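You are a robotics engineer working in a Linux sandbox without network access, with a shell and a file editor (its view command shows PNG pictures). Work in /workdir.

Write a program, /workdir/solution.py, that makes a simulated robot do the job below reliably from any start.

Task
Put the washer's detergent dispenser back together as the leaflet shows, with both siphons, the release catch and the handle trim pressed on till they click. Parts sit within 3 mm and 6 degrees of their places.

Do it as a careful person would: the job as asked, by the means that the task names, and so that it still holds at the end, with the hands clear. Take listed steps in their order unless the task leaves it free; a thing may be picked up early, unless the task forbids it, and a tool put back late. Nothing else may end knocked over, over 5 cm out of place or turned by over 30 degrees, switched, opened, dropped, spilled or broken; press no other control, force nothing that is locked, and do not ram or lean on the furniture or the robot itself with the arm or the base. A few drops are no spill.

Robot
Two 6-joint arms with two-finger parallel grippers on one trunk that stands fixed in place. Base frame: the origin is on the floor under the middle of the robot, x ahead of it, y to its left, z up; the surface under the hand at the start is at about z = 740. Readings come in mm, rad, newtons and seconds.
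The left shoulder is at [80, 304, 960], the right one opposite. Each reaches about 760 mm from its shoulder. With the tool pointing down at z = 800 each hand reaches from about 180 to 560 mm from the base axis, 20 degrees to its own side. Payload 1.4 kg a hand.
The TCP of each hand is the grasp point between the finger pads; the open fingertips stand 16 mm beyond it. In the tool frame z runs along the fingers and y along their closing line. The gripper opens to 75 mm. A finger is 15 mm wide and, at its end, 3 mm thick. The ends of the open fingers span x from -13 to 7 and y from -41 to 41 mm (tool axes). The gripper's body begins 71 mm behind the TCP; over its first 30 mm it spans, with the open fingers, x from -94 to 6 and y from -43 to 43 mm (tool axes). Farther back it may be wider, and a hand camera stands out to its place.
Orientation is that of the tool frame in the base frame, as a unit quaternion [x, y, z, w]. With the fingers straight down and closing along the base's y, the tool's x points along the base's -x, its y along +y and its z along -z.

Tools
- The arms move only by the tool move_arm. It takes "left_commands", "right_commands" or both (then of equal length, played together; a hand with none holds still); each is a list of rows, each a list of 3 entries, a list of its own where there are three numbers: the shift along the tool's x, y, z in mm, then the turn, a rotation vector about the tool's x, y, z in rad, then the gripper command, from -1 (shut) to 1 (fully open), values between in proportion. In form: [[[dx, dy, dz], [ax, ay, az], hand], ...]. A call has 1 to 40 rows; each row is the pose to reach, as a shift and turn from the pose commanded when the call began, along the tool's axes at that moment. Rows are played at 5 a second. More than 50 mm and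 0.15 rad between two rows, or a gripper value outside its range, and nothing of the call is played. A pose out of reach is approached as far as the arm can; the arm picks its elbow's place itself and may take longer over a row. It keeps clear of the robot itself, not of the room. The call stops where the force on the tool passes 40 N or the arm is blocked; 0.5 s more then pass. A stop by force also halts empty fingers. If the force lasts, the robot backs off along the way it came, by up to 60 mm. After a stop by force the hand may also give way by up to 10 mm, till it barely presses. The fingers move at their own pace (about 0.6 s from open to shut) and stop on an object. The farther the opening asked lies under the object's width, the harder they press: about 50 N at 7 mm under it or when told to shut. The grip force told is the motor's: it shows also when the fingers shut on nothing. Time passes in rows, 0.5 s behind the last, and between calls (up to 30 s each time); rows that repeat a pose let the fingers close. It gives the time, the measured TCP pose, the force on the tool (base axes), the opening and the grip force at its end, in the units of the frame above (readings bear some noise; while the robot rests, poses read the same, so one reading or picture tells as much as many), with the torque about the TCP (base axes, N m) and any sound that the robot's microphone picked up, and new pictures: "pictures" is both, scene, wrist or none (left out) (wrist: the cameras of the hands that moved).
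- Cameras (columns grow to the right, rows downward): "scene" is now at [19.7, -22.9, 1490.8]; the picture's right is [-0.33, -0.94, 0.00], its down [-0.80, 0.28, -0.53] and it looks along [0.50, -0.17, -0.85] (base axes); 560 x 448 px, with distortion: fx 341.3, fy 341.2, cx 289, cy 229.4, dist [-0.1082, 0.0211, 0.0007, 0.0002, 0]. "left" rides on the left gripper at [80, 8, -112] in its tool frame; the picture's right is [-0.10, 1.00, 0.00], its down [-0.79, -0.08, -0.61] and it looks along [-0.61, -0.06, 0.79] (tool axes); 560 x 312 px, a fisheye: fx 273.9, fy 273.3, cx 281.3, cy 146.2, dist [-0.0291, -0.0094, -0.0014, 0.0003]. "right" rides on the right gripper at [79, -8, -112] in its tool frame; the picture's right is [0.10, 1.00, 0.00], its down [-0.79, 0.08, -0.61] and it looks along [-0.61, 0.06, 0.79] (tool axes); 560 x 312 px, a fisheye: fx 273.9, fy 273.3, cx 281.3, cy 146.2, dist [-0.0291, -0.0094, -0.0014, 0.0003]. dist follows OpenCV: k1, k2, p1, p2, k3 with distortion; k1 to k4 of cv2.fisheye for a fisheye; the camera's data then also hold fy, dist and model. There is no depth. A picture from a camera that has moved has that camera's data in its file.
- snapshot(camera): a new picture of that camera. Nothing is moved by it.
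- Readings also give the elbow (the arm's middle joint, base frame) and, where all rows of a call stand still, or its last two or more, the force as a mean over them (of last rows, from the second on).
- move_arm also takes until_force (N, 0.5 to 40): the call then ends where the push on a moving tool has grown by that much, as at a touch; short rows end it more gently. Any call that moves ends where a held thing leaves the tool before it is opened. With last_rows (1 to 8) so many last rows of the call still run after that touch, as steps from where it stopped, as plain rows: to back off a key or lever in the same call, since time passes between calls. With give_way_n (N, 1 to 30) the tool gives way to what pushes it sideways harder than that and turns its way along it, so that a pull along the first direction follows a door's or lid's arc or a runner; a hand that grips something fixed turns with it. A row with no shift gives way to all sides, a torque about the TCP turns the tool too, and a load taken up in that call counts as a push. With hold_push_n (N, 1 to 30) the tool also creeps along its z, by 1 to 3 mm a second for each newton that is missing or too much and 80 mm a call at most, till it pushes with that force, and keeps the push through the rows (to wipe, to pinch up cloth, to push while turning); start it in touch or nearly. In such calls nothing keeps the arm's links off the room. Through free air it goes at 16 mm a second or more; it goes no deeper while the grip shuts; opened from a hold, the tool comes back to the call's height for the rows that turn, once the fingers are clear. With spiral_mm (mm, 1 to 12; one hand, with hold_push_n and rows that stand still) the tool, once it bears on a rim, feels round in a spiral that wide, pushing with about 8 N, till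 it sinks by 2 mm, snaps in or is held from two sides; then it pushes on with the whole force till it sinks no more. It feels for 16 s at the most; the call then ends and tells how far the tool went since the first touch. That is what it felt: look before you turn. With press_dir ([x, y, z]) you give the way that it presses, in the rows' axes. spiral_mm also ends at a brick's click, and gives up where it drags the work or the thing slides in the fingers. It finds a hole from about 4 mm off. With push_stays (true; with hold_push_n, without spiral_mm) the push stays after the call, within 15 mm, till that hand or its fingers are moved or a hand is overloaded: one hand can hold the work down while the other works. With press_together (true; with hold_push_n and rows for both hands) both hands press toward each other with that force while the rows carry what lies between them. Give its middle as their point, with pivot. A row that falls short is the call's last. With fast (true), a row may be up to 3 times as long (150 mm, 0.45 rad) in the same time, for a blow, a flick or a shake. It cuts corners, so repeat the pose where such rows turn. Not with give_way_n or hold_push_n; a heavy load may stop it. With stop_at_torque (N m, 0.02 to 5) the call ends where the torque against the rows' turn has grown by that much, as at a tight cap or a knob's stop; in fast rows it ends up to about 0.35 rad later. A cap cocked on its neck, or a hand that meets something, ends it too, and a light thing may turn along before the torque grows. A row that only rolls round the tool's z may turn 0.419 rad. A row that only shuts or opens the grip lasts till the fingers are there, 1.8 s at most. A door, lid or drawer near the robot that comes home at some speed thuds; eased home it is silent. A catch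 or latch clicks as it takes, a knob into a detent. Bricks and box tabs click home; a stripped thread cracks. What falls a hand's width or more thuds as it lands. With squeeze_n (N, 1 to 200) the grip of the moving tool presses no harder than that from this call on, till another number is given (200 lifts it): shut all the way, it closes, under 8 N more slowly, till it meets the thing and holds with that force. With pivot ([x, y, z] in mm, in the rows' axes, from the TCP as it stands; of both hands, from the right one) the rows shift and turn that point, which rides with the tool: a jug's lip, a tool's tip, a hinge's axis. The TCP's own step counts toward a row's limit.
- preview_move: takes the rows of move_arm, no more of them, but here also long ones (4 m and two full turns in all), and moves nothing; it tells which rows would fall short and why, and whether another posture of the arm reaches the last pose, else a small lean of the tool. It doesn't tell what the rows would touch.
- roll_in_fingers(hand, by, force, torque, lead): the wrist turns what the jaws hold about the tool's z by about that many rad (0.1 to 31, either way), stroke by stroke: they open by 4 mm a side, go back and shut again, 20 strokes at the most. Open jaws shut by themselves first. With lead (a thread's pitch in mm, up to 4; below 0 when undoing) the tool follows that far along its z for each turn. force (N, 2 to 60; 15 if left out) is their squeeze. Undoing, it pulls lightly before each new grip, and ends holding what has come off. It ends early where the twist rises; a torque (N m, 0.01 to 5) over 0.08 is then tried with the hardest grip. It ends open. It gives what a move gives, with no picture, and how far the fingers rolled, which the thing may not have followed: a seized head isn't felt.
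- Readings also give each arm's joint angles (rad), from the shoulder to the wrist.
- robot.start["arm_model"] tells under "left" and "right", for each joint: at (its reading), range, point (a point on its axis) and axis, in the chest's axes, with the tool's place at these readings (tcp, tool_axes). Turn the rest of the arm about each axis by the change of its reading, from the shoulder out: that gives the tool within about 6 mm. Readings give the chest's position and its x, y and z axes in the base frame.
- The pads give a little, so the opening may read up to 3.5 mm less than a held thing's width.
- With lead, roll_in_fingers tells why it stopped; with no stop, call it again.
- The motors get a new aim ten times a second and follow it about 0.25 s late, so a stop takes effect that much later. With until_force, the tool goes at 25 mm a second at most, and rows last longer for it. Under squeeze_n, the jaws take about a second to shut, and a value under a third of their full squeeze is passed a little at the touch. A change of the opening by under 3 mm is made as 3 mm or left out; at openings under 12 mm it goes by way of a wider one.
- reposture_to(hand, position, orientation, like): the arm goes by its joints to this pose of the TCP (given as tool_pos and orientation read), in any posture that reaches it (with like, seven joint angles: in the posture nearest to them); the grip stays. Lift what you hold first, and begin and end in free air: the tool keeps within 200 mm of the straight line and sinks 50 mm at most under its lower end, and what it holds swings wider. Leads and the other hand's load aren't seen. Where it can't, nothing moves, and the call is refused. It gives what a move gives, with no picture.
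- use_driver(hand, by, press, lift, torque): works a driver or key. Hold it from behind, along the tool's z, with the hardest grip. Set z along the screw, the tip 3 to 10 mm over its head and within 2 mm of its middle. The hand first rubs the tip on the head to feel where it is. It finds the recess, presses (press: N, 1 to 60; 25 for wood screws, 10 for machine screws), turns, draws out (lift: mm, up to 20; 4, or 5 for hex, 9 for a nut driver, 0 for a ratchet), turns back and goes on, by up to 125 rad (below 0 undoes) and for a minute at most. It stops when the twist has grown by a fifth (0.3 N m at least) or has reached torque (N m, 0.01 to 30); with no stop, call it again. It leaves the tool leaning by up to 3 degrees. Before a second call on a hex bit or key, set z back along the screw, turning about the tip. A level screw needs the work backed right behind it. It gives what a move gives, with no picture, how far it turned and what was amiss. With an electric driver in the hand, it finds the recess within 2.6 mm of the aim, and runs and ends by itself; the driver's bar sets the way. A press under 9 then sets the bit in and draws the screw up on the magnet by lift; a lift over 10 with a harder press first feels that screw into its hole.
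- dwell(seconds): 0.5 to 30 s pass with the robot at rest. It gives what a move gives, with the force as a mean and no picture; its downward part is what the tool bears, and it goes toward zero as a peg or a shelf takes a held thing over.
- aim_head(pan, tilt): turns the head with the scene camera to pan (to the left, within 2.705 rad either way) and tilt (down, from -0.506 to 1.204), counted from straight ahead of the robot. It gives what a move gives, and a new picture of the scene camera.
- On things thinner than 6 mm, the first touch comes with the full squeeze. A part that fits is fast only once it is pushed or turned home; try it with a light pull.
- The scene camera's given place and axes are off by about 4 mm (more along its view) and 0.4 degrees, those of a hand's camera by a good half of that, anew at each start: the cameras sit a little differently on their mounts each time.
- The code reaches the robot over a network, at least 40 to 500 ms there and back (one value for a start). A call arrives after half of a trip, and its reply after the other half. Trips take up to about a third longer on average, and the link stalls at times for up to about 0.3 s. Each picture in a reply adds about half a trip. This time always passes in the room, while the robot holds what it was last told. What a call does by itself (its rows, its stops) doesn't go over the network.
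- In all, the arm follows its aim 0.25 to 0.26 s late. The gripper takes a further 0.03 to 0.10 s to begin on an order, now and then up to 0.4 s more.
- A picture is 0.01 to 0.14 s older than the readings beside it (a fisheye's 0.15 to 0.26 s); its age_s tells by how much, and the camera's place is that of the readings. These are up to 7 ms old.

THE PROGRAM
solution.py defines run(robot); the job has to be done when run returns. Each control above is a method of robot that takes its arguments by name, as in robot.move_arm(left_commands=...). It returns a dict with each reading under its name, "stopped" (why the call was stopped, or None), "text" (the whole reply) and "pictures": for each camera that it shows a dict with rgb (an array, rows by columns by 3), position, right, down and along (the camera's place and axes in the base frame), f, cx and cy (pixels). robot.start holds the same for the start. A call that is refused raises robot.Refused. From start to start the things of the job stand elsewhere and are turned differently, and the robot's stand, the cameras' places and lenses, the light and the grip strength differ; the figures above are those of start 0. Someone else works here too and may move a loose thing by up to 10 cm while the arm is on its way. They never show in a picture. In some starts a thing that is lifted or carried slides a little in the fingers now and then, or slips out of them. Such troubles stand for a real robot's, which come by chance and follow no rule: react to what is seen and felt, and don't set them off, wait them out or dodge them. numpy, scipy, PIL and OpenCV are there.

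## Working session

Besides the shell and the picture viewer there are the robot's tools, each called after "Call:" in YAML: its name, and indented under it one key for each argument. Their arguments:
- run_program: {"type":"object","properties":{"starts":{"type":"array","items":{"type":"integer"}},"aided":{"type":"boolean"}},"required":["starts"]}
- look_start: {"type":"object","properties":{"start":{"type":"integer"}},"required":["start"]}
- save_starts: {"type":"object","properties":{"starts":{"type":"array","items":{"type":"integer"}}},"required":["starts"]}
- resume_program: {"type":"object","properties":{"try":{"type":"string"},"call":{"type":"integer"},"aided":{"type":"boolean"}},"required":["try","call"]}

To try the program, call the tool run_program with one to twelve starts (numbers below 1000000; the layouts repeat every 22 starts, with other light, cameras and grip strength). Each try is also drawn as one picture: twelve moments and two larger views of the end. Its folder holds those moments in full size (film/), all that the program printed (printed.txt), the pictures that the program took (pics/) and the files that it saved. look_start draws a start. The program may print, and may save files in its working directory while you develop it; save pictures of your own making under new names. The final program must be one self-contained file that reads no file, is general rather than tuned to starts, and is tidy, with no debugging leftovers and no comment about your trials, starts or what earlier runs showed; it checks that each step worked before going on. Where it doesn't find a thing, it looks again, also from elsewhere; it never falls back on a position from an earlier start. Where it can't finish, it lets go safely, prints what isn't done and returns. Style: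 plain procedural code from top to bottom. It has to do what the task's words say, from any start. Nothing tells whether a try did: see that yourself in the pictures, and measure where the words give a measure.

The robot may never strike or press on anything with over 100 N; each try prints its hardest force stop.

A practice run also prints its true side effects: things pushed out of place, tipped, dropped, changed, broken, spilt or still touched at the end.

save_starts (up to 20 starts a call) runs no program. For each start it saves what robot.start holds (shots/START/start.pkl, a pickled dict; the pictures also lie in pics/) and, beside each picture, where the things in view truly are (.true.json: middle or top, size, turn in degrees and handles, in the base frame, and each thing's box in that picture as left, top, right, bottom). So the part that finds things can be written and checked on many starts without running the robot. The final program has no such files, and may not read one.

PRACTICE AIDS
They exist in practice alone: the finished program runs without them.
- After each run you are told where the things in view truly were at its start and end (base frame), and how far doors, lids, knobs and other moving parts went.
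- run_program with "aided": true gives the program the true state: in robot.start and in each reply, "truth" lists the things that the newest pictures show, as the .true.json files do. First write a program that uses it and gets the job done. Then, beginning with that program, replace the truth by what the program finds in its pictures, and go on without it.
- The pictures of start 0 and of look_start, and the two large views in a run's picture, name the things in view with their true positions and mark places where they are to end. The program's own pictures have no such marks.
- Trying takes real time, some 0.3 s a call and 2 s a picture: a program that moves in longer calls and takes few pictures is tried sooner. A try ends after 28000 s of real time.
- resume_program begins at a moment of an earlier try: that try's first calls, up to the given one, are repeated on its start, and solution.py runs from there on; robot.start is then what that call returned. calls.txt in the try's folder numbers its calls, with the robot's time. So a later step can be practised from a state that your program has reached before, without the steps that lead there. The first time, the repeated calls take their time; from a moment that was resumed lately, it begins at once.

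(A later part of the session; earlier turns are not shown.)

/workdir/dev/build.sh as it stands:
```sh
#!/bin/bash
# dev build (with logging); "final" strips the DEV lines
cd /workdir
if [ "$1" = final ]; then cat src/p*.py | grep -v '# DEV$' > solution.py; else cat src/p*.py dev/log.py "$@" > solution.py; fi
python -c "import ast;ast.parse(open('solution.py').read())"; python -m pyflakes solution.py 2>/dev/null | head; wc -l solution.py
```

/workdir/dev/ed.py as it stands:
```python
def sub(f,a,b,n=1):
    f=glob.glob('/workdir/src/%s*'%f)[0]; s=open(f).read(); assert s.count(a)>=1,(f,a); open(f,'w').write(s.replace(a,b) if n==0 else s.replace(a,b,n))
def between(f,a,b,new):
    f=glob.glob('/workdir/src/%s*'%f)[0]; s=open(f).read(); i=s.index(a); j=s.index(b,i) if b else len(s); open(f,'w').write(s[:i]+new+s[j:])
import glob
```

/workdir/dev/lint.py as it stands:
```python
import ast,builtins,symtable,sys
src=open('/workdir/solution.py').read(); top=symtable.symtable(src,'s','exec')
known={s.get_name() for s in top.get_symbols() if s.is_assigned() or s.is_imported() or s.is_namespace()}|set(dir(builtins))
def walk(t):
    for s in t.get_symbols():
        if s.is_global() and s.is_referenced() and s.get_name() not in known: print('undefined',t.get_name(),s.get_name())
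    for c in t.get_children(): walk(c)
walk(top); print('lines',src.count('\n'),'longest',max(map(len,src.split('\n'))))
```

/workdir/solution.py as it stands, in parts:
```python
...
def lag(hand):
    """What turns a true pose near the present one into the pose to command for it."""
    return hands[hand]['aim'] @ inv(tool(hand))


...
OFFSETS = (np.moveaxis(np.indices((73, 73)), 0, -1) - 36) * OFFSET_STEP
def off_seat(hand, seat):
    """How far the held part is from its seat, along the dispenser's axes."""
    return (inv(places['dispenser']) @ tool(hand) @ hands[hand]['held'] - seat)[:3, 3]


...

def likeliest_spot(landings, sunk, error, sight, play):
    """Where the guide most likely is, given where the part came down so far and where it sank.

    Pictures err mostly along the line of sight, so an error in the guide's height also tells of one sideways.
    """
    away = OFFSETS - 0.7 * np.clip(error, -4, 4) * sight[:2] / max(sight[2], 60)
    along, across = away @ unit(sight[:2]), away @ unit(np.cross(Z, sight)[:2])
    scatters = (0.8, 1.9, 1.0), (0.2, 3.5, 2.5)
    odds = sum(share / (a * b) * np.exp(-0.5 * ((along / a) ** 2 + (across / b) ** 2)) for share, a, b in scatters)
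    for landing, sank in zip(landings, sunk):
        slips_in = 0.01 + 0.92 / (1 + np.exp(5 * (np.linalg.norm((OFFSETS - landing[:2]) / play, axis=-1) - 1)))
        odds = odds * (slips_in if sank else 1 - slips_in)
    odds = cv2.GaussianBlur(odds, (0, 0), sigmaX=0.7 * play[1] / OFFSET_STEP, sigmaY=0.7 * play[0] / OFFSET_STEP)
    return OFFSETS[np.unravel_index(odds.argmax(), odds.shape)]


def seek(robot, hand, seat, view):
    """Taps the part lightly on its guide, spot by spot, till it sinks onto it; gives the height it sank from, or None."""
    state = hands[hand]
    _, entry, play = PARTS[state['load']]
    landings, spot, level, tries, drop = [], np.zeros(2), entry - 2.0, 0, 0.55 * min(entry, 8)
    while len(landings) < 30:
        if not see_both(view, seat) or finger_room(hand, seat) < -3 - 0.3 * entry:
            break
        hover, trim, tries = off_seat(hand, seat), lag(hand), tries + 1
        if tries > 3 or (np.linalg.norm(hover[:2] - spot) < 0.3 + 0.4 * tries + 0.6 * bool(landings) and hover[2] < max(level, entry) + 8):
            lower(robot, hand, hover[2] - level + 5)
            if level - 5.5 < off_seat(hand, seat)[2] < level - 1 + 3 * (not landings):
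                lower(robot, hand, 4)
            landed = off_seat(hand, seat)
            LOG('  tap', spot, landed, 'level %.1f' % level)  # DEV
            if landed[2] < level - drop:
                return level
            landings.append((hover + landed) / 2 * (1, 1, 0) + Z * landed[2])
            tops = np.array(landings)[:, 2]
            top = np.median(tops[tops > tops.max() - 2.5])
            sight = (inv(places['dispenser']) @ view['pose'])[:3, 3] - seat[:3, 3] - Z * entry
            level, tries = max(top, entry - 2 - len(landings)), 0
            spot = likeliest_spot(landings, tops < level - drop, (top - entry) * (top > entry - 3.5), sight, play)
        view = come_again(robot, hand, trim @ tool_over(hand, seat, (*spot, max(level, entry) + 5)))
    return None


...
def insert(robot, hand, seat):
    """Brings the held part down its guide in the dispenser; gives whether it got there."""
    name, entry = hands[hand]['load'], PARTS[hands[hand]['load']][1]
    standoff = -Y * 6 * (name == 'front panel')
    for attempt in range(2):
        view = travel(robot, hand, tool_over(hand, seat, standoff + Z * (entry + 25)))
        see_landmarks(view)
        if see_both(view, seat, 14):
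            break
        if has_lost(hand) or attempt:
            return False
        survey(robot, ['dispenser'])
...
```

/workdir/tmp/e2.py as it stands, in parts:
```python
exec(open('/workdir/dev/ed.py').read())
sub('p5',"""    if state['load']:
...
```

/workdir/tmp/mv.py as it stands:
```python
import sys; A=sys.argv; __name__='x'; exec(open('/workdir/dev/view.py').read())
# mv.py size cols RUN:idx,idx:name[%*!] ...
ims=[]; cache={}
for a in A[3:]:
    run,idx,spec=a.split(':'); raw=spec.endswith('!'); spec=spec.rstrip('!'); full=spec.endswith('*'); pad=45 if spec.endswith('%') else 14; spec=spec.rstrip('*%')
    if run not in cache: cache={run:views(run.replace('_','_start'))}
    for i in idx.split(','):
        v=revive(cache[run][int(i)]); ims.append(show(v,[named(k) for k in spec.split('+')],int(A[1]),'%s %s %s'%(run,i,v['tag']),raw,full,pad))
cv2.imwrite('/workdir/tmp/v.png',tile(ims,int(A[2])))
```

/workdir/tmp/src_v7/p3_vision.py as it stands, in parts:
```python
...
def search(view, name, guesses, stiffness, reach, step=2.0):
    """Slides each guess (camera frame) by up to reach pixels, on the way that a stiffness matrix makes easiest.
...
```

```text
........................................................................................................................................................................................................................................................................................................................................................................................................................................................................................................................................................................................................................................................................................................................................................................................................................................................................................................................................................................................................................................................................................................................................................................................................................................................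...........................................................................................................................................................................................................................................................................................................................................................................................................................................................................................................................................................................................................................................................................................................................................................................................................................................................................................................................................................................................................................................................................................................................................................................................................................................................................................................................................

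start 326: the program ran to its end; ended at 1259 s after 472 calls; force stops 0; side effects: none; picture: runs/038_start326/film.png
truly, at the start (base frame, mm): detergent dispenser middle [450.0, 8.0, 767.0], turned -131.0 degrees; gel flap middle [732.0, 12.0, 779.0], turned -132.0 degrees; bleach baffle middle [666.0, -63.0, 779.0], turned -132.0 degrees; softener cover middle [203.0, -208.0, 753.0], turned -50.0 degrees; front panel middle [623.0, 118.0, 776.0], turned -79.0 degrees; blue siphon middle [317.0, -96.0, 749.0], turned -171.0 degrees; green siphon middle [390.0, -332.0, 749.0], turned 99.0 degrees; release catch middle [350.0, -420.0, 751.0], turned 41.0 degrees; handle trim middle [308.0, -234.0, 747.0], turned -128.0 degrees; drying mat middle [544.0, -191.0, 741.0], turned -135.0 degrees; leaflet middle [704.0, -413.0, 873.0], turned -147.0 degrees
truly, at the end (base frame, mm): detergent dispenser middle [433.0, -80.0, 767.0], turned -140.0 degrees; gel flap middle [496.0, -86.0, 780.0], turned -140.0 degrees; bleach baffle middle [398.0, -124.0, 779.0], turned -140.0 degrees; softener cover middle [456.0, -124.0, 800.0], turned -141.0 degrees; front panel middle [371.0, -5.0, 778.0], turned -140.0 degrees; green siphon middle [427.0, -158.0, 768.0], turned 14.0 degrees; release catch middle [519.0, -113.0, 795.0], turned -141.0 degrees; handle trim middle [366.0, 2.0, 814.0], turned -141.0 degrees
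................................................................................................................................................................................................................................................................................................................................................................................................................................................................................................................................................................................................................................................................................................................................................................................................................................................................................................................................................................................................................................................................................................................................................................................................................................................................................................................................................................................................................................................................................................................................................................................................................................................................................................................................................................................................................................................................................................................................................................................................................................................................................................................................................................................................................................................................................................................................................................................................................................................................................................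...................................................................................................

start 327: the program ran to its end; ended at 1231 s after 387 calls; force stops 0; side effects: none; picture: runs/038_start327/film.png
truly, at the start (base frame, mm): detergent dispenser middle [562.0, 73.0, 768.0], turned -93.0 degrees; gel flap middle [441.0, 411.0, 779.0], turned -105.0 degrees; bleach baffle middle [415.0, 315.0, 779.0], turned -105.0 degrees; softener cover middle [659.0, -216.0, 753.0], turned 72.0 degrees; front panel middle [490.0, 304.0, 782.0], turned 106.0 degrees; blue siphon middle [365.0, 202.0, 749.0], turned -162.0 degrees; green siphon middle [495.0, -242.0, 749.0], turned -5.0 degrees; release catch middle [297.0, -119.0, 751.0], turned -105.0 degrees; handle trim middle [506.0, -133.0, 747.0], turned -143.0 degrees; slotted rest middle [467.0, 352.0, 750.0], turned -105.0 degrees; drying mat middle [552.0, 74.0, 741.0], turned -93.0 degrees
truly, at the end (base frame, mm): detergent dispenser middle [398.0, -2.0, 767.0], turned -134.0 degrees; gel flap middle [461.0, -1.0, 780.0], turned 46.0 degrees; bleach baffle middle [368.0, -50.0, 778.0], turned -134.0 degrees; softener cover middle [425.0, -43.0, 800.0], turned 46.0 degrees; front panel middle [328.0, 66.0, 779.0], turned -134.0 degrees; green siphon middle [400.0, -81.0, 767.0], turned 166.0 degrees; release catch middle [486.0, -26.0, 795.0], turned 47.0 degrees; handle trim middle [322.0, 71.0, 815.0], turned -134.0 degrees; slotted rest middle [463.0, 354.0, 750.0], turned -104.0 degrees
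................................................................................................................................................................................................................................................................................................................................................................................................................................................................................................................................................................................................................................................................................................................................................................................................................................................................................................................................................................................................................................................................................................................................................................................................................................................................................................................................................................................................................................................................................................................................................................................................................................................................................................................................................................................................................................................................................................................................................................................................................................................................................................................................................................................................................................................................................................................................................................................................................................................................................................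...................................................................................................

start 329: the program ran to its end; ended at 903 s after 327 calls; force stops 0; side effects: none; picture: runs/038_start329/film.png
truly, at the start (base frame, mm): detergent dispenser middle [384.0, 303.0, 767.0], turned -144.0 degrees; gel flap middle [437.0, 598.0, 779.0], turned -91.0 degrees; bleach baffle middle [435.0, 499.0, 779.0], turned -91.0 degrees; softener cover middle [472.0, -66.0, 753.0], turned 146.0 degrees; front panel middle [643.0, 541.0, 776.0], turned -47.0 degrees; blue siphon middle [382.0, 100.0, 749.0], turned -43.0 degrees; green siphon middle [537.0, 100.0, 749.0], turned 77.0 degrees; release catch middle [559.0, 178.0, 751.0], turned -175.0 degrees; handle trim middle [627.0, -76.0, 747.0], turned -109.0 degrees; slotted rest middle [476.0, 548.0, 750.0], turned -91.0 degrees; drying mat middle [570.0, 300.0, 741.0], turned -90.0 degrees
truly, at the end (base frame, mm): detergent dispenser middle [383.0, 301.0, 767.0], turned -143.0 degrees; gel flap middle [445.0, 291.0, 779.0], turned -143.0 degrees; bleach baffle middle [345.0, 258.0, 778.0], turned -143.0 degrees; softener cover middle [403.0, 256.0, 799.0], turned -143.0 degrees; front panel middle [324.0, 379.0, 779.0], turned -143.0 degrees; green siphon middle [373.0, 223.0, 766.0], turned 113.0 degrees; release catch middle [467.0, 263.0, 794.0], turned 35.0 degrees; handle trim middle [319.0, 385.0, 815.0], turned -143.0 degrees; slotted rest middle [475.0, 548.0, 750.0], turned -91.0 degrees
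................................................................................................................................................................................................................................................................................................................................................................................................................................................................................................................................................................................................................................................................................................................................................................................................................................................................................................................................................................................................................................................................................................................................................................................................................................................................................................................................................................................................................................................................................................................................................................................................................................................................................................................................................................................................................................................................................................................................................................................................................................................................................................................................................................................................................................................................................................................................................................................................................................................................................................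...................................................................................................
```

```bash
cd /workdir && ls runs/038_start317 && python dev/sum.py 038 | cut -c1-260 | head -70; grep -h -E 'All parts|Not fitted|With the hands|could not' runs/038_*/printed.txt | sort | uniq -c
```

```text
calls.pkl
calls.txt
film
film.png
pics
printed.txt
solution.py
views.pkl
308 L0 bls:1@17 slid grs:1@19 soc:1 SQ rec:1@16 gef:1 blb:2 frp:1 hat:3@20 All parts are fitted. t=983
311 L3 bls:1@17 slid grs:1@18 soc:1 rec:1@19 gef:1 blb:2 STOP frp:1 hat:3@12 All parts are fitted. t=1169
315 L7 slid bls:1@19 grs:1@20 soc:2 rec:3@15 gef:1 blb:1 frp:1 hat:1@19 All parts are fitted. t=1136
317 L9 slid bls:1@12 grs:1@10 soc:1 rec:2@18 gef:1 blb:1 slid STOP slid slid frp:2 hat:1@16 All parts are fitted. t=1074
318 L10 bls:1@16 slid grs:1@17 slid soc:3 rec:2@16 gef:1 blb:2 frp:1 hat:9@18 All parts are fitted. t=999
319 L11 bls:1@13 grs:1@16 soc:1 rec:2@18 gef:1 blb:2 frp:1 hat:3@12 All parts are fitted. t=1230
320 L12 bls:1@16 grs:1@16 soc:3 rec:1@15 gef:1 blb:1 frp:1 hat:1@13 All parts are fitted. t=947
324 L16 bls:1@14 grs:1@14 soc:1 rec:3@19 gef:1 blb:1 frp:1 hat:2@14 All parts are fitted. t=1036
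325 L17 bls:1@14 grs:1@18 soc:3 SQ rec:1@19 gef:1 NOMOVE slid DRAG NOMOVE DRAG blb:1 slid frp:3 hat:1@17 All parts are fitted. t=1364
326 L18 slid bls:1@20 slid grs:1@19 slid soc:1 rec:2@16 NOMOVE slid slid gef:1 blb:1 frp:1 hat:25@10 All parts are fitted. t=1258
327 L19 STOP bls:1@10 grs:1@15 soc:8 slid rec:11@19 gef:1 blb:2 frp:1 slid slid slid hat:9@17 All parts are fitted. t=1229
329 L21 bls:1@18 grs:1@16 soc:3 rec:1@21 gef:1 blb:1 slid frp:1 hat:1@15 All parts are fitted. t=901
      1 #147 All parts are fitted.
      1 #152 All parts are fitted.
      1 #154 All parts are fitted.
      2 #167 All parts are fitted.
      1 #169 All parts are fitted.
      1 #180 All parts are fitted.
      1 #181 All parts are fitted.
      1 #183 All parts are fitted.
      1 #192 All parts are fitted.
      1 #216 All parts are fitted.
      1 #238 All parts are fitted.
```

```bash
cd /workdir && cat > dev/chk.py <<'E'
"""chk.py file : rows 'start  disp(x y z yaw) flap baffle cover panel green catch trim' from the reply's end truth"""
import sys,numpy as np
W=dict(flap=(-44.25,45,10.5),baffle=(55.25,12,10.5),cover=(11,49,32),panel=(0,-97,13),green=(55.25,56,0),catch=(-44.25,81.3,26),trim=(0,-103.8,49.5))
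for l in open(sys.argv[1]):
    if not l.strip(): continue
    v=[float(x) for x in l.replace(',',' ').replace('|',' ').split()]; s=int(v[0]); P=np.array(v[1:]).reshape(-1,4); d=P[0]; P=P[1:]; want=np.array(list(W.values()))
    best=None
    for a in np.radians(d[3]+np.arange(-.5,.51,.1)):
        R=np.array([[np.cos(a),np.sin(a),0],[-np.sin(a),np.cos(a),0],[0,0,1]]); rel=(P[:,:3]-d[:3])@R.T; e=rel-want
        A=np.r_[want[:,:2]]; t=np.linalg.lstsq(A,e[:,2],rcond=None)[0]; t=t*min(1,0.035/np.linalg.norm(t)); e[:,2]-=A@t; e[:,:2]+=want[:,2:]*t
        if best is None or (e**2).sum()<best[0]: best=((e**2).sum(),e,t)
    n=np.linalg.norm(best[1],axis=1); yaw=np.abs((P[:,3]-d[3]+90)%180-90); yaw[4]=0; yaw[3]=abs((P[3,3]-d[3]+180)%360-180)
    print(s,'worst %.1f mm %s'%(n.max(),list(W)[n.argmax()]),'%.0f deg %s'%(yaw.max(),list(W)[yaw.argmax()]),'tilt %.1f'%np.degrees(np.linalg.norm(best[2])),n.round(1))
E
cat > tmp/end038.txt <<'E'
308 491 -241 768 19|434 -212 779 -161|539 -211 779 20|484 -191 800 19|523 -333 781 19|524 -169 768 -41|422 -179 794 -160|526 -339 818 19
311 372 -45 765 -162|427 -74 776 -163|323 -73 776 -162|377 -95 797 -163|341 48 778 -162|336 -115 765 158|438 -108 791 19|339 55 815 18
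315 456 161 768 -23|432 220 779 157|511 151 781 158|484 202 801 -23|417 72 780 -23|528 192 770 76|446 253 794 -20|413 65 816 -22
317 366 -46 765 1|321 -1 776 1|421 -32 776 1|376 3 797 -179|368 -143 778 1|420 12 765 167|320 34 791 2|368 -150 815 -179
318 368 -2 767 -160|425 -29 779 20|321 -32 777 -160|374 -51 799 20|334 90 779 -160|336 -73 766 34|437 -62 794 20|331 97 816 21
319 400 -81 767 160|426 -138 779 160|344 -74 777 -20|373 -123 798 -19|432 11 780 160|329 -115 765 45|414 -172 794 -20|433 18 817 160
320 461 248 768 -180|506 203 779 -180|406 235 779 -180|450 198 800 0|460 345 781 -180|406 191 768 46|506 167 794 -179|460 352 818 1
324 370 -3 767 -160|426 -30 779 20|321 -33 779 -161|375 -52 800 -160|335 89 778 -160|337 -75 768 176|439 -63 795 21|333 96 814 20
325 400 -168 767 -160|457 -195 779 -160|352 -198 777 20|405 -217 798 20|367 -76 780 -160|367 -239 765 123|469 -229 793 23|364 -69 816 20
326 433 -80 767 -140|496 -86 780 -140|398 -124 779 -140|456 -124 800 -141|371 -5 778 -140|427 -158 768 14|519 -113 795 -141|366 2 814 -141
327 398 -2 767 -134|461 -1 780 46|368 -50 778 -134|425 -43 800 46|328 66 779 -134|400 -81 767 166|486 -26 795 47|322 71 815 -134
329 383 301 767 -143|445 291 779 -143|345 258 778 -143|403 256 799 -143|324 379 779 -143|373 223 766 113|467 263 794 35|319 385 815 -143
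E
python dev/chk.py tmp/end038.txt; grep -n -B12 -A10 '>>.*force' runs/038_start317/printed.txt | cut -c1-230
```

```text
308 worst 1.5 mm flap 1 deg baffle tilt 0.0 [1.5 0.5 1.  0.7 0.9 0.2 0.6]
311 worst 1.7 mm trim 1 deg flap tilt 0.0 [1.1 0.7 0.3 1.3 0.8 1.4 1.7]
315 worst 1.3 mm green 3 deg catch tilt 1.7 [1.2 1.1 0.5 0.9 1.3 0.3 1. ]
317 worst 1.2 mm flap 1 deg catch tilt 0.0 [1.2 0.9 0.3 0.2 0.8 0.3 0.6]
318 worst 1.7 mm trim 1 deg trim tilt 1.1 [0.4 1.1 0.8 1.1 0.9 1.  1.7]
319 worst 1.1 mm baffle 1 deg cover tilt 1.5 [0.7 1.1 0.9 0.6 0.6 0.3 1. ]
320 worst 1.0 mm cover 1 deg catch tilt 0.0 [0.8 0.7 1.  0.2 0.6 0.1 0.5]
324 worst 1.6 mm baffle 1 deg baffle tilt 1.4 [1.2 1.6 1.4 1.6 0.8 0.7 1. ]
325 worst 1.9 mm trim 3 deg catch tilt 1.2 [0.9 0.7 1.4 0.8 0.8 1.2 1.9]
326 worst 1.4 mm trim 1 deg cover tilt 1.4 [1.4 1.4 0.7 0.6 0.8 0.8 1.4]
327 worst 1.2 mm flap 1 deg catch tilt 1.2 [1.2 1.1 1.  0.8 0.4 0.9 0.9]
329 worst 1.4 mm baffle 2 deg catch tilt 0.9 [0.9 1.4 0.8 0.7 1.  0.5 1.4]
242-#153   shut 15.0 [4.1 0.  5. ][ 0.   0.5 -0. ]
243-    slid? 0.78 0.83 [np.int64(66), np.int64(66)] [ 0.1 -0.  -0.9][-0.4  0.3  0.1]
244-  lifted 0.78 15.0 [4.1 0.1 4.4][-0.2  0.8  0.1]
245-#154   ins 0.89 0.71 [-0.8 -1.  48.1] [0.3 0.1 1. ] hand 15.0 [-0.   0.1 -0.6][-0.2  0.  -0.1]
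246-#155     slid? 0.69 0.74 [np.int64(66), np.int64(66)] [-0.3  0.  -0.8][-0.3  1.3 -0. ]
247-  ins 0.90 0.69 [ 6.3  1.  46.9] [ 1.1 -0.5  0.7] hand 15.0 [-0.3  0.  -0.8][-0.2  1.2  0. ]
248-#156     slid? 0.31 0.48 [np.int64(65), np.int64(54)] [-1.3 -0.2 -3.5][ 0.3 -0.   1. ]
249-    slid? 0.31 0.76 [np.int64(65), np.int64(65)] [-1.3 -0.  -2. ][-0.2  5.9 -0. ]
250-    SLID
251-  ins 0.89 0.76 [24.   6.  47.5] [ 1.7 -0.2 -0.6] hand 15.0 [0. 0. 0.][ 0. -0.  0.]
252-#157     slid? 0.57 0.74 [np.int64(65), np.int64(66)] [-1.4 -0.1 -3.6][-0.5 -0.3  0.5]
253-  ins 0.82 0.57 [30.   8.2 48.1] [ 0.6 -5.6 -0.6] hand 15.0 [0.3 0.2 0.3][-0.2  0.8  0.1]
254:#158    >> stops so far: 1, the hardest at 40 N | stopped in row 10 (right hand): the force on the tool passed its limit at 40 N (the readings are from after the stop); the commanded pose is now the measured one [ 0.7 -0.8  4.
255-    slid? 0.50 0.76 [np.int64(65), np.int64(66)] [-1.6 -0.  -3.1][-0.7  0.3  0.4]
256-    slid? 0.50 0.85 [np.int64(65), np.int64(64)] [-1.7 -0.1 -1. ][0.1 5.5 0.2]
257-    SLID
258-  ins 0.83 0.85 [28.8  6.7 50.2] [ 1.6 -1.3 -1.2] hand 15.0 [0. 0. 0.][-0.  0.  0.]
259-#159   tap [0. 0.] [57.1 21.  48.6] level 20.0
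260-    slid? 0.43 0.51 [np.int64(64), np.int64(64)] [1.7 0.  3.3][-0.5  2.3  0.2]
261-    slid? 0.43 0.89 [np.int64(64), np.int64(67)] [-2.5 -0.  -0.7][ 0.1  7.6 -0.1]
262-    SLID
263-  ins 0.81 0.89 [-14.3  -2.8  50.3] [-0.4  8.1  0.5] hand 15.0 [ 0.  0. -0.][ 0. -0. -0.]
264-#160   ins 0.77 0.88 [ 0.5  0.7 49.7] [ 0.  -0.2  0.4] hand 15.0 [0.3 0.1 0.9][ 0.1 -0.4 -0.1]
```

```bash
cd /workdir && grep -n -A3 'plan front panel' runs/038_start317/printed.txt | grep plan | cut -c1-200; sed -n 264,285p runs/038_start317/printed.txt | cut -c1-170; grep -n '>>' runs/038_start311/printed.txt runs/038_start327/printed.txt | grep -v snap | cut -c1-330; python tmp/mv.py 560 3 '038_317:155,156,157,158,159,161:panel+dispenser*'; cat tmp/c1.py
```

```text
226:#141 plan front panel 4.2 left w16+24 lean 39->39 skew 0 roll 26->-78 m 0.43 0.68 to [346. 180.] up [0. 0. 1.] yaw 180 gap 24
236:#148 plan front panel 1.6 right w16+24 lean 20->20 skew 0 roll -30->26 m 0.21 0.82 to SEAT up [ 0. -0.  1.] yaw 91 gap 9
#160   ins 0.77 0.88 [ 0.5  0.7 49.7] [ 0.  -0.2  0.4] hand 15.0 [0.3 0.1 0.9][ 0.1 -0.4 -0.1]
#161   ins 0.77 0.92 [-2.9  0.  52.9] [-0.2  0.1 -0.2] hand 15.0 [0.3 0.1 0.9][ 0.1 -0.3 -0.1]
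#162   tap [-2.2  0. ] [-3.   0.1 40.7] level 48.6
  ins 0.83 0.95 [ 1.8  1.4 -0.3] [-0.1 -0.3 -0.2] hand 15.0 [0.2 0.1 0.9][-0.  -0.1 -0.2]
#163   home? front panel 0.94 [ 0.2 -0.   0.1][-0.1  0.   0. ]
#164 SEATED front panel clicked False t=984
inspect handle trim right 0.88 [ 433.5 -409.1  747.1] [ 0. -0.  1.]
#165 plan handle trim 0.9 right w16+24 lean 0->0 skew 0 roll -42->21 m 0.79 0.65 to SEAT up [ 0. -0.  1.] yaw 91 gap 9
  pick 0.97 [-5.1  0.6 45.9][ 0.6 -0.6 -0.8] anchor [2.  2.1 0.5]
#166   pick 0.95 [ 5.2  3.4 22.3][-0.7  0.5  0.3] anchor [1.2 1.8 0.4]
#167   pick 0.92 [ 3.6  1.1 -1. ][ 0.1 -0.2  0.6] anchor [0.4 1.1 0.3]
#168   pick 0.92 [-0.8  1.3  2.2][-0.   0.1 -0. ] anchor [1.  1.8 0.4]
#169   pick 0.89 [ 0.  -0.  -0.5][ 0.  -0.  -0.2] anchor [1.  2.2 0.5]
#170   shut 15.0 [-0.3  0.  -1.3][0.  0.1 0. ]
    slid? 0.88 0.84 [np.int64(50), np.int64(50)] [0.3 0.2 0.3][-0.  -0.2  0.1]
  lifted 0.88 15.0 [-0.1  0.3 -0.9][-0.   0.   0.1]
#171   ins 0.97 0.81 [ 1.7  0.3 38.6] [-0.1  0.2 -0.2] hand 15.0 [0.1 0.3 0.2][-0.   0.1  0.2]
#172     slid? 0.60 0.52 [np.int64(51), np.int64(51)] [-0.5 -0.2 -1.6][ 0.1 -0.1 -0.1]
  ins 0.96 0.60 [ 1.4  1.  16.2] [-0.1 -0.1  0.1] hand 15.0 [ 0.  -0.2  0.2][ 0.   0.1 -0.2]
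#173     slid? 0.52 0.49 [np.int64(50), np.int64(50)] [-1.2  0.1 -4. ][ 0.  -0.6  0.7]
    slid? 0.52 0.73 [np.int64(50), np.int64(50)] [-0.   0.1 -0.6][-0.  -5.1  0.7]
  ins 0.97 0.52 [ 0.6 -0.2 11.8] [-0.  -0.2  0.1] hand 15.0 [0.1 0.2 0.4][-0.   0.   0.1]
runs/038_start311/printed.txt:248:   >> stopped in row 5 (left hand): the held thing left the tool; the commanded pose is now the measured one [-0.7  0.1 -0.2] t=964
runs/038_start327/printed.txt:24:   >> stopped in row 6 (left hand): the held thing left the tool; the commanded pose is now the measured one [-0.6  0.3 -0.4] t=110
import sys,pickle,glob; A=sys.argv; __name__='x'; exec(open('/workdir/dev/view.py').read())
d=glob.glob('/workdir/runs/%s*'%A[1])[0]; f=open(d+'/calls.pkl','rb'); calls=[]
while True:
    try: calls.append(pickle.load(f))
    except EOFError: break
np.set_printoptions(precision=2,suppress=True,linewidth=200)
for c in calls:
    if float(A[2])<=c['time']<=float(A[3]):
        q,m=joints_for(c['hand'],c['read']); qa,ma=joints_for(c['hand'],c['aim'])
        print('%.0f'%c['time'],c['hand'][0],c['read'][:3,3].round(1),'aim-read',(c['aim']-c['read'])[:3,3].round(1),'F',c['force'],'q',q,'m %.2f %.2f'%(m,ma))
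```

View /workdir/tmp/v.png

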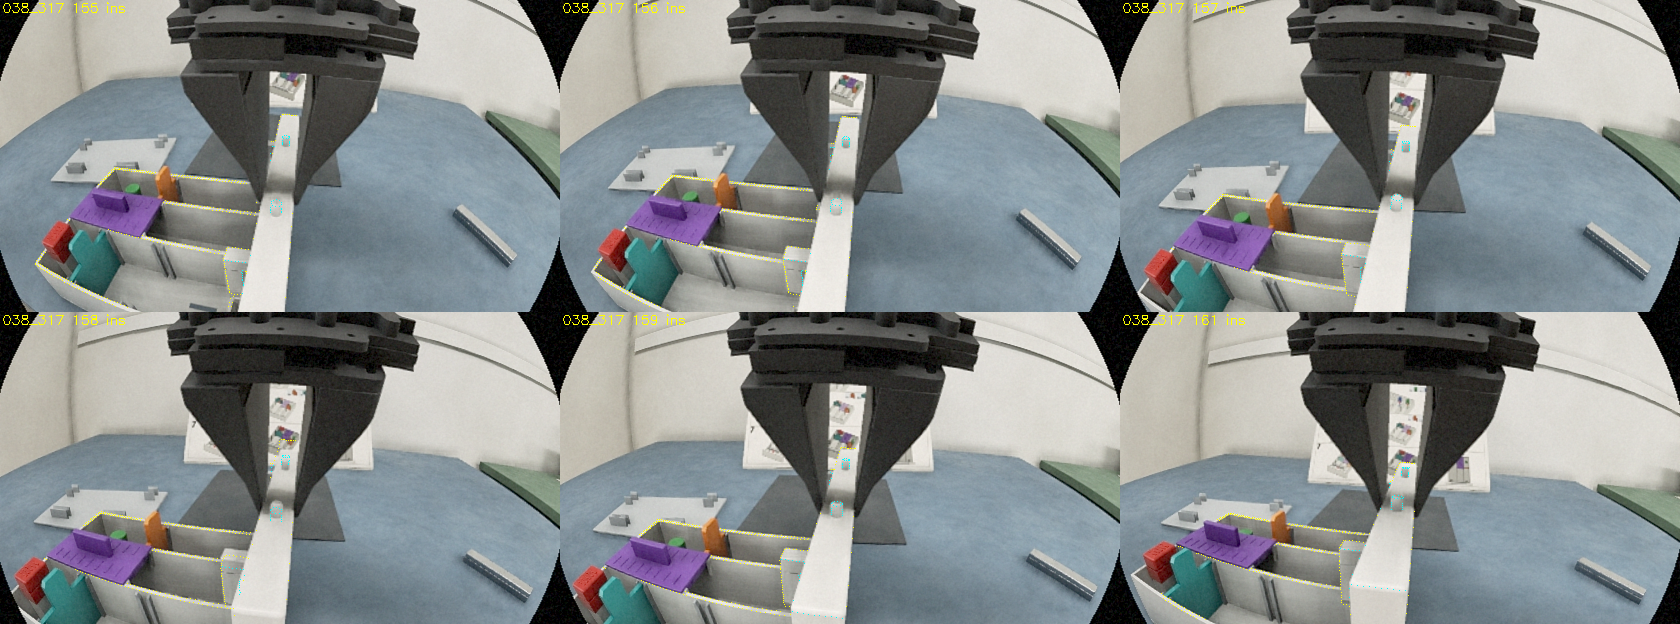

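```bash
cd /workdir && cat > tmp/h1.py <<'E'
import re,glob,numpy as np,collections
np.set_printoptions(precision=1,suppress=True,linewidth=170)
ENT={'blue siphon':27.5,'green siphon':27.5,'softener cover':6,'release catch':9,'gel flap':47,'bleach baffle':47,'front panel':22,'handle trim':7}
first=collections.defaultdict(list); second=collections.defaultdict(list); taps=collections.defaultdict(list)
for f in sorted(glob.glob('runs/03[28]_*/printed.txt')+glob.glob('runs/028_*/printed.txt')):
    cur=None;k=0;nt=0
    for l in open(f):
        m=re.search(r'plan (\w+ \w+) .*SEAT',l)
        if m: cur=m.group(1);k=0;nt=0
        m=re.search(r' ins [\d.]+ [\d.]+ \[([^\]]*)\]',l)
        if m and cur in ENT:
            v=np.array(m.group(1).split(),float); v[1]+=6*(cur=='front panel')
            if k==0: first[cur].append(v-(0,0,ENT[cur]+25))
            if k==1: second[cur].append(v-(0,0,ENT[cur]+5))
            k+=1
        if ' tap ' in l: nt+=1
        if 'SEATED' in l or 'PUT BACK' in l: taps[cur].append(nt)
for n in ENT:
    a,b=np.array(first[n]),np.array(second[n]); print(n,len(a),'first',a.min(0),a.max(0),'second',b.min(0),np.sort(b,0)[-2],b.max(0),'taps',sorted(taps[n])[-7:])
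E
python tmp/h1.py; awk '/plan handle trim.*SEAT/{p=1} p' runs/038_start326/printed.txt | grep -E ' tap |plan|lifted|SLID' | cut -c1-120 | head -32;  awk '/plan handle trim.*SEAT/{p=1} p' runs/038_start326/printed.txt | grep -E ' ins ' | cut -c1-120 | sed -n '1,4p;20,22p;$p'
```

```text
blue siphon 35 first [-4.4 -5.   0.3] [5.3 4.2 8.2] second [-2.4 -2.1 -1.9] [2.4 1.7 3.2] [2.8 3.1 3.6] taps [1, 1, 1, 1, 1, 1, 1]
green siphon 35 first [-3.6 -4.8  4. ] [ 2.5  3.5 10.7] second [-2.5 -4.7 -1.5] [1.2 3.7 2.4] [2.8 3.9 2.5] taps [1, 1, 1, 1, 1, 1, 1]
softener cover 35 first [-3.1 -4.1 -4.6] [3.9 4.9 7.9] second [-5.4 -3.2 -2. ] [1.4 4.2 7.8] [2.9 5.2 9.4] taps [5, 5, 6, 6, 6, 8, 9]
release catch 49 first [-3.2 -7.7  0. ] [ 3.9  5.8 10.7] second [-3.4 -2.2 -3.9] [1.7 1.9 7.3] [1.8 2.1 8.2] taps [5, 6, 7, 7, 9, 11, 12]
gel flap 35 first [-4.3 -6.1 -2.2] [ 6.3  5.4 10.6] second [-3.3 -2.4 -5.1] [2.7 2.4 6.8] [3.4 3.4 7.5] taps [1, 1, 1, 1, 1, 1, 3]
bleach baffle 35 first [-6.2 -3.   1.5] [ 2.8 11.2 10.4] second [-2.7 -3.3 -4.8] [2.3 2.2 4.2] [3.8 2.7 6. ] taps [2, 2, 2, 2, 2, 2, 7]
front panel 36 first [ -5.3 -13.1  -4.8] [8.  5.6 7. ] second [-4.5 -2.  -3.7] [1.6 2.9 9.3] [ 6.3  7.  19.9] taps [1, 1, 2, 2, 2, 3, 3]
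handle trim 35 first [-4.3 -3.  -5.6] [7.1 4.7 9.5] second [-2.9 -4.5 -4.8] [1.7 2.9 6.8] [3.  3.  7.1] taps [4, 4, 6, 9, 9, 17, 25]
#176 plan handle trim 1.2 right w16+24 lean 0->0 skew 0 roll -32->4 m 0.79 0.41 to SEAT up [0. 0. 1.] yaw -50 gap 9
  lifted 0.68 14.8 [ 0.5 -0.2  0.2][ 0.   0.  -0.1]
#185   tap [0. 0.] [-2.  -1.   8.5] level 5.0
#186   tap [0.8 0. ] [-0.5 -0.2  8. ] level 8.5
#187   tap [1.5 0.2] [1.4 0.3 7.6] level 8.2
#188   tap [0. 1.] [-0.7  0.8  7.8] level 8.0
#190   tap [ 1. -1.] [ 0.4 -0.9  8.6] level 7.9
#191   tap [3. 0.] [ 1.9 -0.4  8. ] level 8.0
#193   tap [1.  1.2] [0.  1.2 7.7] level 8.0
#195   tap [2.8 1. ] [0.  0.1 8.7] level 8.0
#196   tap [3.2 0.8] [3.9 1.  8.6] level 8.0
#198   tap [-2.5  0.2] [-3.7 -0.2  7.9] level 8.0
#200   tap [-2.   0.5] [-2.3 -0.2  8. ] level 8.0
#202   tap [2.  1.5] [1.1 0.4 8.2] level 8.0
#204   tap [ 0.2 -1.8] [-0.1 -2.7  8.3] level 8.0
#206   tap [ 3.5 -0.5] [ 3.1 -1.6  7.9] level 8.0
#208   tap [ 1.5 -1.5] [ 0.3 -1.5  7.9] level 8.0
#209   tap [-2.2  1.2] [-3.7  2.   9.8] level 8.0
#211   tap [1.8 2. ] [0.6 2.3 4.3] level 8.0
#215   tap [3.8 0. ] [1.5 0.1 8.1] level 8.0
#217   tap [-2.2 -1.5] [-2.9 -0.8  7.9] level 8.0
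#221   tap [4. 0.] [4.9 0.5 8.2] level 8.0
#224   tap [-1.2 -1.8] [-2.2 -2.9  8.5] level 8.0
#227   tap [-2.   1.2] [-3.3  1.8  8.7] level 8.1
#229   tap [ 3.8 -0.2] [ 1.8 -0.3  8.6] level 8.1
#230   tap [ 2.  -1.8] [ 1.2 -2.7  8.2] level 8.1
#232   tap [1.2 2. ] [0.5 3.  3.8] level 8.2
  ins 0.99 0.66 [-0.3  1.4 37.7] [-0.7  0.1 -0.1] hand 14.8 [ 0.1 -0.1  0.7][ 0.   0.1 -0.2]
  ins 0.98 0.52 [ 0.2  2.3 12.2] [-0.5 -0.2  0.3] hand 14.8 [ 0.2 -0.2  1.1][ 0.   0.2 -0.2]
  ins 0.97 0.60 [ 2.1 -3.1 10.8] [ 0.1 -0.4  0. ] hand 14.8 [ 0.2 -0.1  1.1][ 0.   0.1 -0.2]
  ins 0.96 0.51 [-0.9 -0.5 12.1] [ 0.   0.4 -0. ] hand 14.8 [ 0.2 -0.1  1.1][ 0.   0.1 -0.2]
  ins 0.96 0.48 [-0.2  1.  15.7] [-0.   0.3  0.2] hand 14.8 [ 0.2 -0.1  1. ][ 0.   0.1 -0.2]
  ins 0.97 0.52 [ 2.2  1.  12.8] [ 0.  -0.   0.1] hand 14.8 [ 0.2 -0.1  1. ][ 0.   0.1 -0.2]
  ins 0.96 0.73 [-1.9  0.4 18.4] [-0.   0.9 -0.1] hand 14.8 [-0.3 -0.3 -1.1][ 0.1 -0.4 -0.2]
  ins 0.96 0.58 [0.5 3.1 4. ] [-0.1  0.1  0.1] hand 14.8 [-0.1 -0.4 -0.2][ 0.1  0.  -0.3]
```

```bash
cd /workdir && cat > tmp/h2.py <<'E'
import re,glob,numpy as np,collections
acc=collections.defaultdict(list); rej=collections.defaultdict(list); late=[]
for f in sorted(glob.glob('runs/03[248]_*/printed.txt')+glob.glob('runs/028_*/printed.txt')):
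    cur=None;T=[]
    for l in open(f):
        m=re.search(r'plan (\w+ \w+) .*SEAT',l)
        if m: cur=m.group(1);T=[]
        m=re.search(r' tap \[[^\]]*\] \[([^\]]*)\] level ([\d.-]+)',l)
        if m: T.append(round(float(m.group(2))-float(m.group(1).split()[2]),1))
        if 'SEATED' in l and T:
            acc[cur].append(T[-1]); rej[cur]+=[(t,f[5:8]+f[14:17],len(T)-1-i) for i,t in enumerate(T[:-1])]; T=[]
for n in acc: print(n,'acc',sorted(acc[n])[:8],'rej',sorted(rej[n])[::-1][:9])
E
python tmp/h2.py; sed -n 18,34p runs/038_start327/printed.txt | cut -c1-170; sed -n 243,262p runs/038_start311/printed.txt | cut -c1-170
```

```text
blue siphon acc [5.8, 6.2, 6.4, 6.8, 6.9, 7.2, 7.4, 7.8] rej []
green siphon acc [5.3, 5.5, 5.5, 5.7, 5.8, 6.1, 6.1, 6.1] rej []
softener cover acc [3.3, 3.4, 4.1, 4.2, 4.3, 4.3, 4.4, 4.4] rej [(3.3, '028232', 4), (2.9, '032278', 1), (2.8, '032278', 8), (2.3, '032278', 5), (2.2, '028238', 5), (2.1, '032279', 2), (1.3, '032282', 4), (1.0, '032281', 1), (0.9, '038325', 2)]
release catch acc [4.6, 4.7, 4.9, 5.0, 5.1, 5.1, 5.1, 5.3] rej [(4.0, '028238', 2), (2.1, '032265', 10), (2.0, '038327', 10), (0.6, '038317', 1), (0.6, '032284', 1), (0.4, '038327', 4), (0.4, '032278', 2), (0.4, '032265', 3), (0.3, '038327', 7)]
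gel flap acc [4.6, 4.7, 4.8, 4.9, 5.0, 5.2, 5.4, 5.7] rej [(4.3, '034289', 2), (4.3, '034289', 1), (4.2, '034293', 1), (3.4, '034291', 1), (0.9, '028231', 1), (-2.3, '028231', 2), (-4.5, '034296', 1)]
bleach baffle acc [4.8, 5.0, 5.7, 5.8, 6.1, 6.2, 6.3, 6.3] rej [(4.3, '038311', 1), (3.9, '038327', 1), (3.6, '034290', 7), (3.3, '034290', 3), (3.0, '034290', 2), (1.3, '034290', 6), (0.9, '032284', 5), (0.7, '034290', 8), (0.6, '032284', 1)]
front panel acc [5.1, 5.1, 5.6, 5.7, 5.7, 5.8, 5.9, 6.3] rej [(-0.1, '038325', 2), (-1.0, '028230', 1), (-1.1, '038325', 1), (-1.2, '028232', 1), (-28.6, '038317', 1)]
handle trim acc [3.9, 3.9, 4.0, 4.0, 4.1, 4.1, 4.1, 4.3] rej [(3.7, '038326', 8), (3.4, '038311', 2), (3.4, '028227', 2), (3.3, '028236', 5), (3.2, '032268', 2), (3.0, '028236', 3), (2.9, '028239', 3), (2.8, '032278', 2), (2.5, '028230', 2)]
#4 calib left dispenser 4 [561.4  69.5 743.2] [ 0.3 -0.2  0.2  0.5 -0.1  0.3] [ 2.4  2.3 -1.1]
#5 calib left dispenser 5 [560.8  71.8 743.1] [ 0.3  0.1  0.1  0.2 -0.1  0.4] [1.4 2.7 0.5]
#6   pick 0.91 [ 4.9 -0.8 50.4][-0.2  0.1 -0.8] anchor [ 4.1 -4.3  3.7]
#7   pick 0.92 [ 1.3 -2.1 16.9][ 0.2 -0.5 -0. ] anchor [ 4.6 -4.   4. ]
#8   pick 0.90 [ 1.2 -0.1 -1.6][ 0.2 -0.2  0.3] anchor [ 4.1 -6.9  3.2]
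#9   shut 6.1 [ 0.8 -0.  -2.8][-0.  -0.3 -0. ]
   >> stopped in row 6 (left hand): the held thing left the tool; the commanded pose is now the measured one [-0.6  0.3 -0.4] t=110
inspect dispenser left 0.99 [546.8  74.3 768.4] [-0.  0.  1.]
#10 work pose: stay 137.1 move 17.0 there 14.3
left w4+24 lean 20->20 skew 0 roll 21->-10 m 0.62 1.15 to [400.  -0.] up [0. 0. 1.] yaw -50 gap 24
  pick 0.93 [ 9.5  2.6 49.7][ 0.6  0.4 -0.5] anchor [2.4 0.9 2.6]
#11   pick 0.91 [ 1.6 -1.5 18. ][ 0.2 -0.1  0.2] anchor [2.3 1.1 2.9]
#12   pick 0.90 [-0.7  0.2 -1.5][ 0.2 -0.4  0.2] anchor [2.4 1.  3.6]
#13   pick 0.91 [-0.3 -0.5 -1.6][-0.2  0.1 -0. ] anchor [2.2 1.  2.9]
#14   pick 0.90 [ 1.1 -0.5  1.9][-0.1 -0.1 -0. ] anchor [1.9 0.6 3.3]
#15   shut 6.1 [ 1.1 -0.   2. ][-0.  -0.1 -0. ]
  lifted 0.95 6.1 [ 1.2 -1.8  1.8][ 0.9 -0.1  0.3]
#144 plan front panel 0.2 left w16+24 lean 0->0 skew 0 roll 96->53 m 0.37 0.71 to SEAT up [0. 0. 1.] yaw -72 gap 9
  pick 0.78 [-1.9 -3.5 46.7][ 0.1 -0.  -0.7] anchor [3.2 0.5 0. ]
#145   pick 0.74 [ 0.4  1.4 21.9][-0.5 -0.3  0.2] anchor [ 2.1  0.4 -0. ]
#146   pick 0.74 [1.2 0.8 0.3][-0.1  0.2  0.6] anchor [1.2 0.3 0.1]
#147   shut 15.3 [ 1.5 -0.  -0.6][-0.   0.2 -0. ]
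   >> stopped in row 5 (left hand): the held thing left the tool; the commanded pose is now the measured one [-0.7  0.1 -0.2] t=964
inspect front panel left 0.81 [337.5 224.2 777.3] [ 0. -0.  1.]
#148 plan front panel 0.7 left w16+24 lean -9->-9 skew 0 roll -60->-110 m 0.82 0.13 to SEAT up [0. 0. 1.] yaw -72 gap 9
  pick 0.87 [-3.1  3.  48.4][-0.4 -0.1  0.5] anchor [ 1.5  1.8 -0. ]
#149   pick 0.83 [ 0.  -0.8 21.3][ 0.5  0.5 -0.5] anchor [ 1.3  2.  -0. ]
#150   pick 0.70 [ 0.6  1.  -0.7][ 0.  -0.2 -0.7] anchor [1.7 2.4 0. ]
#151   shut 15.5 [-0.3  0.  -1.3][ 0.  -0.4  0. ]
  lifted 0.94 15.5 [-0.1 -0.2 -1.4][ 0.1 -0.2 -0.2]
#152   ins 0.93 0.83 [ 6.  -5.5 48.7] [ 0.3 -1.5  0.3] hand 15.5 [ 0.1 -0.4 -0. ][ 0.1  0.  -0.2]
#153   ins 0.92 0.90 [ 0.9 -4.6 27.7] [ 0.  -0.4  0. ] hand 15.5 [ 0.3 -0.3  0.1][ 0.1  0.1 -0.2]
#154   ins 0.88 0.74 [-1.9 -2.4 26.7] [-0.4 -0.  -0.3] hand 15.5 [ 0.2 -0.3  0.2][ 0.1  0.1 -0.3]
#155   ins 0.93 0.95 [-0.4 -0.3 26.3] [ 0.1  0.2 -0.1] hand 15.5 [ 0.2 -0.2 -0.3][0.  0.2 0. ]
#156   tap [0. 0.] [-0.  -0.7 11.5] level 20.0
  ins 0.93 0.77 [ 0.2 -0.4 -2.1] [ 0.  -0.1  0.3] hand 15.5 [ 0.1 -0.2  0.1][ 0.1  0.1 -0.3]
#157   home? front panel 0.82 [-0.6 -1.  -0.2][0.  0.  0.2]
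```

```bash
cd /workdir && cat > tmp/h3.py <<'E'
import re,glob,numpy as np,collections
np.set_printoptions(precision=1,suppress=True,linewidth=170)
out=collections.defaultdict(list)
for f in sorted(glob.glob('runs/03[248]_*/printed.txt')+glob.glob('runs/02[78]_*/printed.txt')):
    cur=None;T=[];hov=None
    for l in open(f):
        m=re.search(r'plan (\w+ \w+) .*SEAT',l)
        if m: cur=m.group(1);T=[]
        m=re.search(r' ins [\d.]+ [\d.]+ \[([^\]]*)\]',l)
        if m: hov=np.array(m.group(1).split(),float)
        m=re.search(r' tap \[[^\]]*\] \[([^\]]*)\] level ([\d.-]+)',l)
        if m: v=np.array(m.group(1).split(),float); T.append((*((v+hov)/2)[:2],v[2],float(m.group(2))))
        if 'SEATED' in l and T:
            T=np.array(T); lev=T[-1,3]
            for t in T[:-1]:
                if lev-t[2]>1.5: out[cur].append('%.1f@%s'%(lev-t[2],(t[:2]-T[-1,:2])))
            T=[]
for n in out: print(n,' '.join(sorted(out[n])))
E
python tmp/h3.py
```

```text
handle trim 1.6@[0.  1.2] 2.8@[0.1 0.4] 3.2@[ 0.9 -0.2] 3.2@[ 1.8 -0.3] 3.2@[-0.8  0.4] 3.3@[1.  1.2] 3.6@[-1.6 -1.1] 3.8@[ 0.8 -0.1] 3.8@[ 1.9 -0. ] 3.8@[-0.7  0.2] 3.8@[0.7 0.5] 3.9@[ 0.5 -0.6] 4.1@[1.3 0.5] 4.3@[0.6 1. ] 4.3@[1.7 1.1] 4.5@[-0.5  0.6] 4.7@[ 1.7 -1.2] 4.9@[-0.3 -1.6] 4.9@[-0.7  0.4] 5.0@[0.3 0.6] 5.1@[-0.1  0.6] 5.2@[-0.6 -0.1] 5.5@[-0.1  0.8] 5.7@[ 0.3 -0.2] 5.7@[1.  0.2] 6.0@[ 1.2 -0.6] 7.0@[-0.3  0. ] 7.9@[-2.7  0.3]
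release catch 2.5@[2.4 0.4] 4.3@[-1.  -1.4] 7.5@[-0.9  0.2] 7.7@[-0.9 -0.7]
softener cover 2.0@[-0.7  2.1] 2.1@[-0.1  1.8] 2.4@[0.6 1.2] 2.9@[-0.8  0.3] 3.1@[0.7 1.7] 3.2@[0.5 5.2] 3.3@[-0.2  1.8] 3.4@[-0.2  0.2] 3.4@[-0.5  1.4] 3.5@[0.5 0.5] 3.8@[0.  0.2] 4.1@[-1.2  0.8] 4.2@[-0.9  1.5] 4.6@[1.  0.2] 4.8@[-0.  -0.9] 4.9@[-0.1  1.1] 5.2@[-1.1 -1.2] 5.5@[ 0.  -0.9] 6.2@[ 0.1 -0.9] 6.4@[-0.  -1.5] 6.5@[-1.1 -1.5]
gel flap 2.3@[1.6 1. ] 2.4@[-0.1 -1. ] 3.2@[0.2 0.7] 3.3@[ 1.6 -0.2]
bleach baffle 2.9@[ 1.1 -0.7] 3.0@[-2.8  1.2] 3.2@[-1.9  1.1] 3.3@[-2.9 -0.2] 3.3@[1.6 0.4]
```

```bash
cd /workdir && cat > tmp/e3.py <<'E'
exec(open('/workdir/dev/ed.py').read())
sub('p8','''def likeliest_spot(landings, sunk, error, sight, play):
    """Where the guide most likely is, given where the part came down so far and where it sank.
''','''def likeliest_spot(landings, sinks, error, sight, play):
    """Where the guide most likely is, given where the part came down so far and what share of the way in it sank there.
''')
sub('p8','''    for landing, sank in zip(landings, sunk):
        slips_in = 0.01 + 0.92 / (1 + np.exp(5 * (np.linalg.norm((OFFSETS - landing[:2]) / play, axis=-1) - 1)))
        odds = odds * (slips_in if sank else 1 - slips_in)
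''','''    for landing, sink in zip(landings, sinks):
        distance = np.linalg.norm((OFFSETS - landing[:2]) / play, axis=-1)
        slips_in, catches = (0.01 + 0.92 / (1 + np.exp(5 * (distance - reach))) for reach in (1, 2))
        odds = odds * (slips_in if sink > 1 else (0.05 + catches) * (1 - slips_in / 2) if sink > 0.6 else 1 - slips_in)
''')
sub('p8','''likeliest_spot(landings, tops < level - drop, ''','''likeliest_spot(landings, (level - tops) / drop, ''')
sub('p8','''        hover, trim, tries = off_seat(hand, seat), lag(hand), tries + 1
''','''        hover, trim, tries = off_seat(hand, seat), lag(hand), tries + 1
        if hover[2] > max(level, entry) + 19:  # something beside the guide holds the part up
            break
''')
sub('p8',"standoff = -Y * 6 * (name == 'front panel')","standoff = -Y * 11 * (name == 'front panel')  # keeps its lower edge off the dispenser's rim")
E
python tmp/e3.py && dev/build.sh final && python dev/lint.py && python - <<'E'
import sys; exec(open('/workdir/solution.py').read())
L=[(-2,-1,8.5),(-.5,-.2,8),(1.4,.3,7.6),(-.7,.8,7.8),(.4,-.9,8.6),(1.9,-.4,8),(0,1.2,7.7),(0,.1,8.7),(3.9,1,8.6),(-3.7,-.2,7.9),(-2.3,-.2,8),(1.1,.4,8.2),(-.1,-2.7,8.3),(3.1,-1.6,7.9),(.3,-1.5,7.9),(-3.7,2,9.8),(.6,2.3,4.3)]
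L=np.array(L); print(likeliest_spot(L,(8-L[:,2])/3.85,1,np.array((-100,0,120.)),(1,.9)))
L=np.r_[L,[(.6,2.3,4.3)]*2]; print(likeliest_spot(L,(8-L[:,2])/3.85,1,np.array((-100,0,120.)),(1,.9)))
E
grep -n -E 'NO MOVE|plan drag|DRAG' runs/038_start32[56]/printed.txt | cut -c1-200
```

```text
2140 solution.py
lines 2140 longest 140
[1.5  1.75]
[1.5  1.75]
runs/038_start325/printed.txt:204:#120 plan bleach baffle inf NO MOVE
runs/038_start325/printed.txt:233:#140 plan drag bleach baffle 21.9 60 ('right', np.float64(17.963860129831343), (array([ 0.8,  0.4,  2.4,  0.1,  1.3, -0.8]), np.float64(0.6910851542032712)), array([-
runs/038_start325/printed.txt:237:#146 plan bleach baffle inf NO MOVE
runs/038_start325/printed.txt:250:#156 plan drag bleach baffle 2.3 60 ('right', np.float64(0.0), (array([ 0.9,  0.5,  2.2,  0.4,  1.5, -0.3]), np.float64(0.8669712782482368)), array([ 0., 45.,  0.]))
runs/038_start326/printed.txt:197:#110 plan gel flap inf NO MOVE
```

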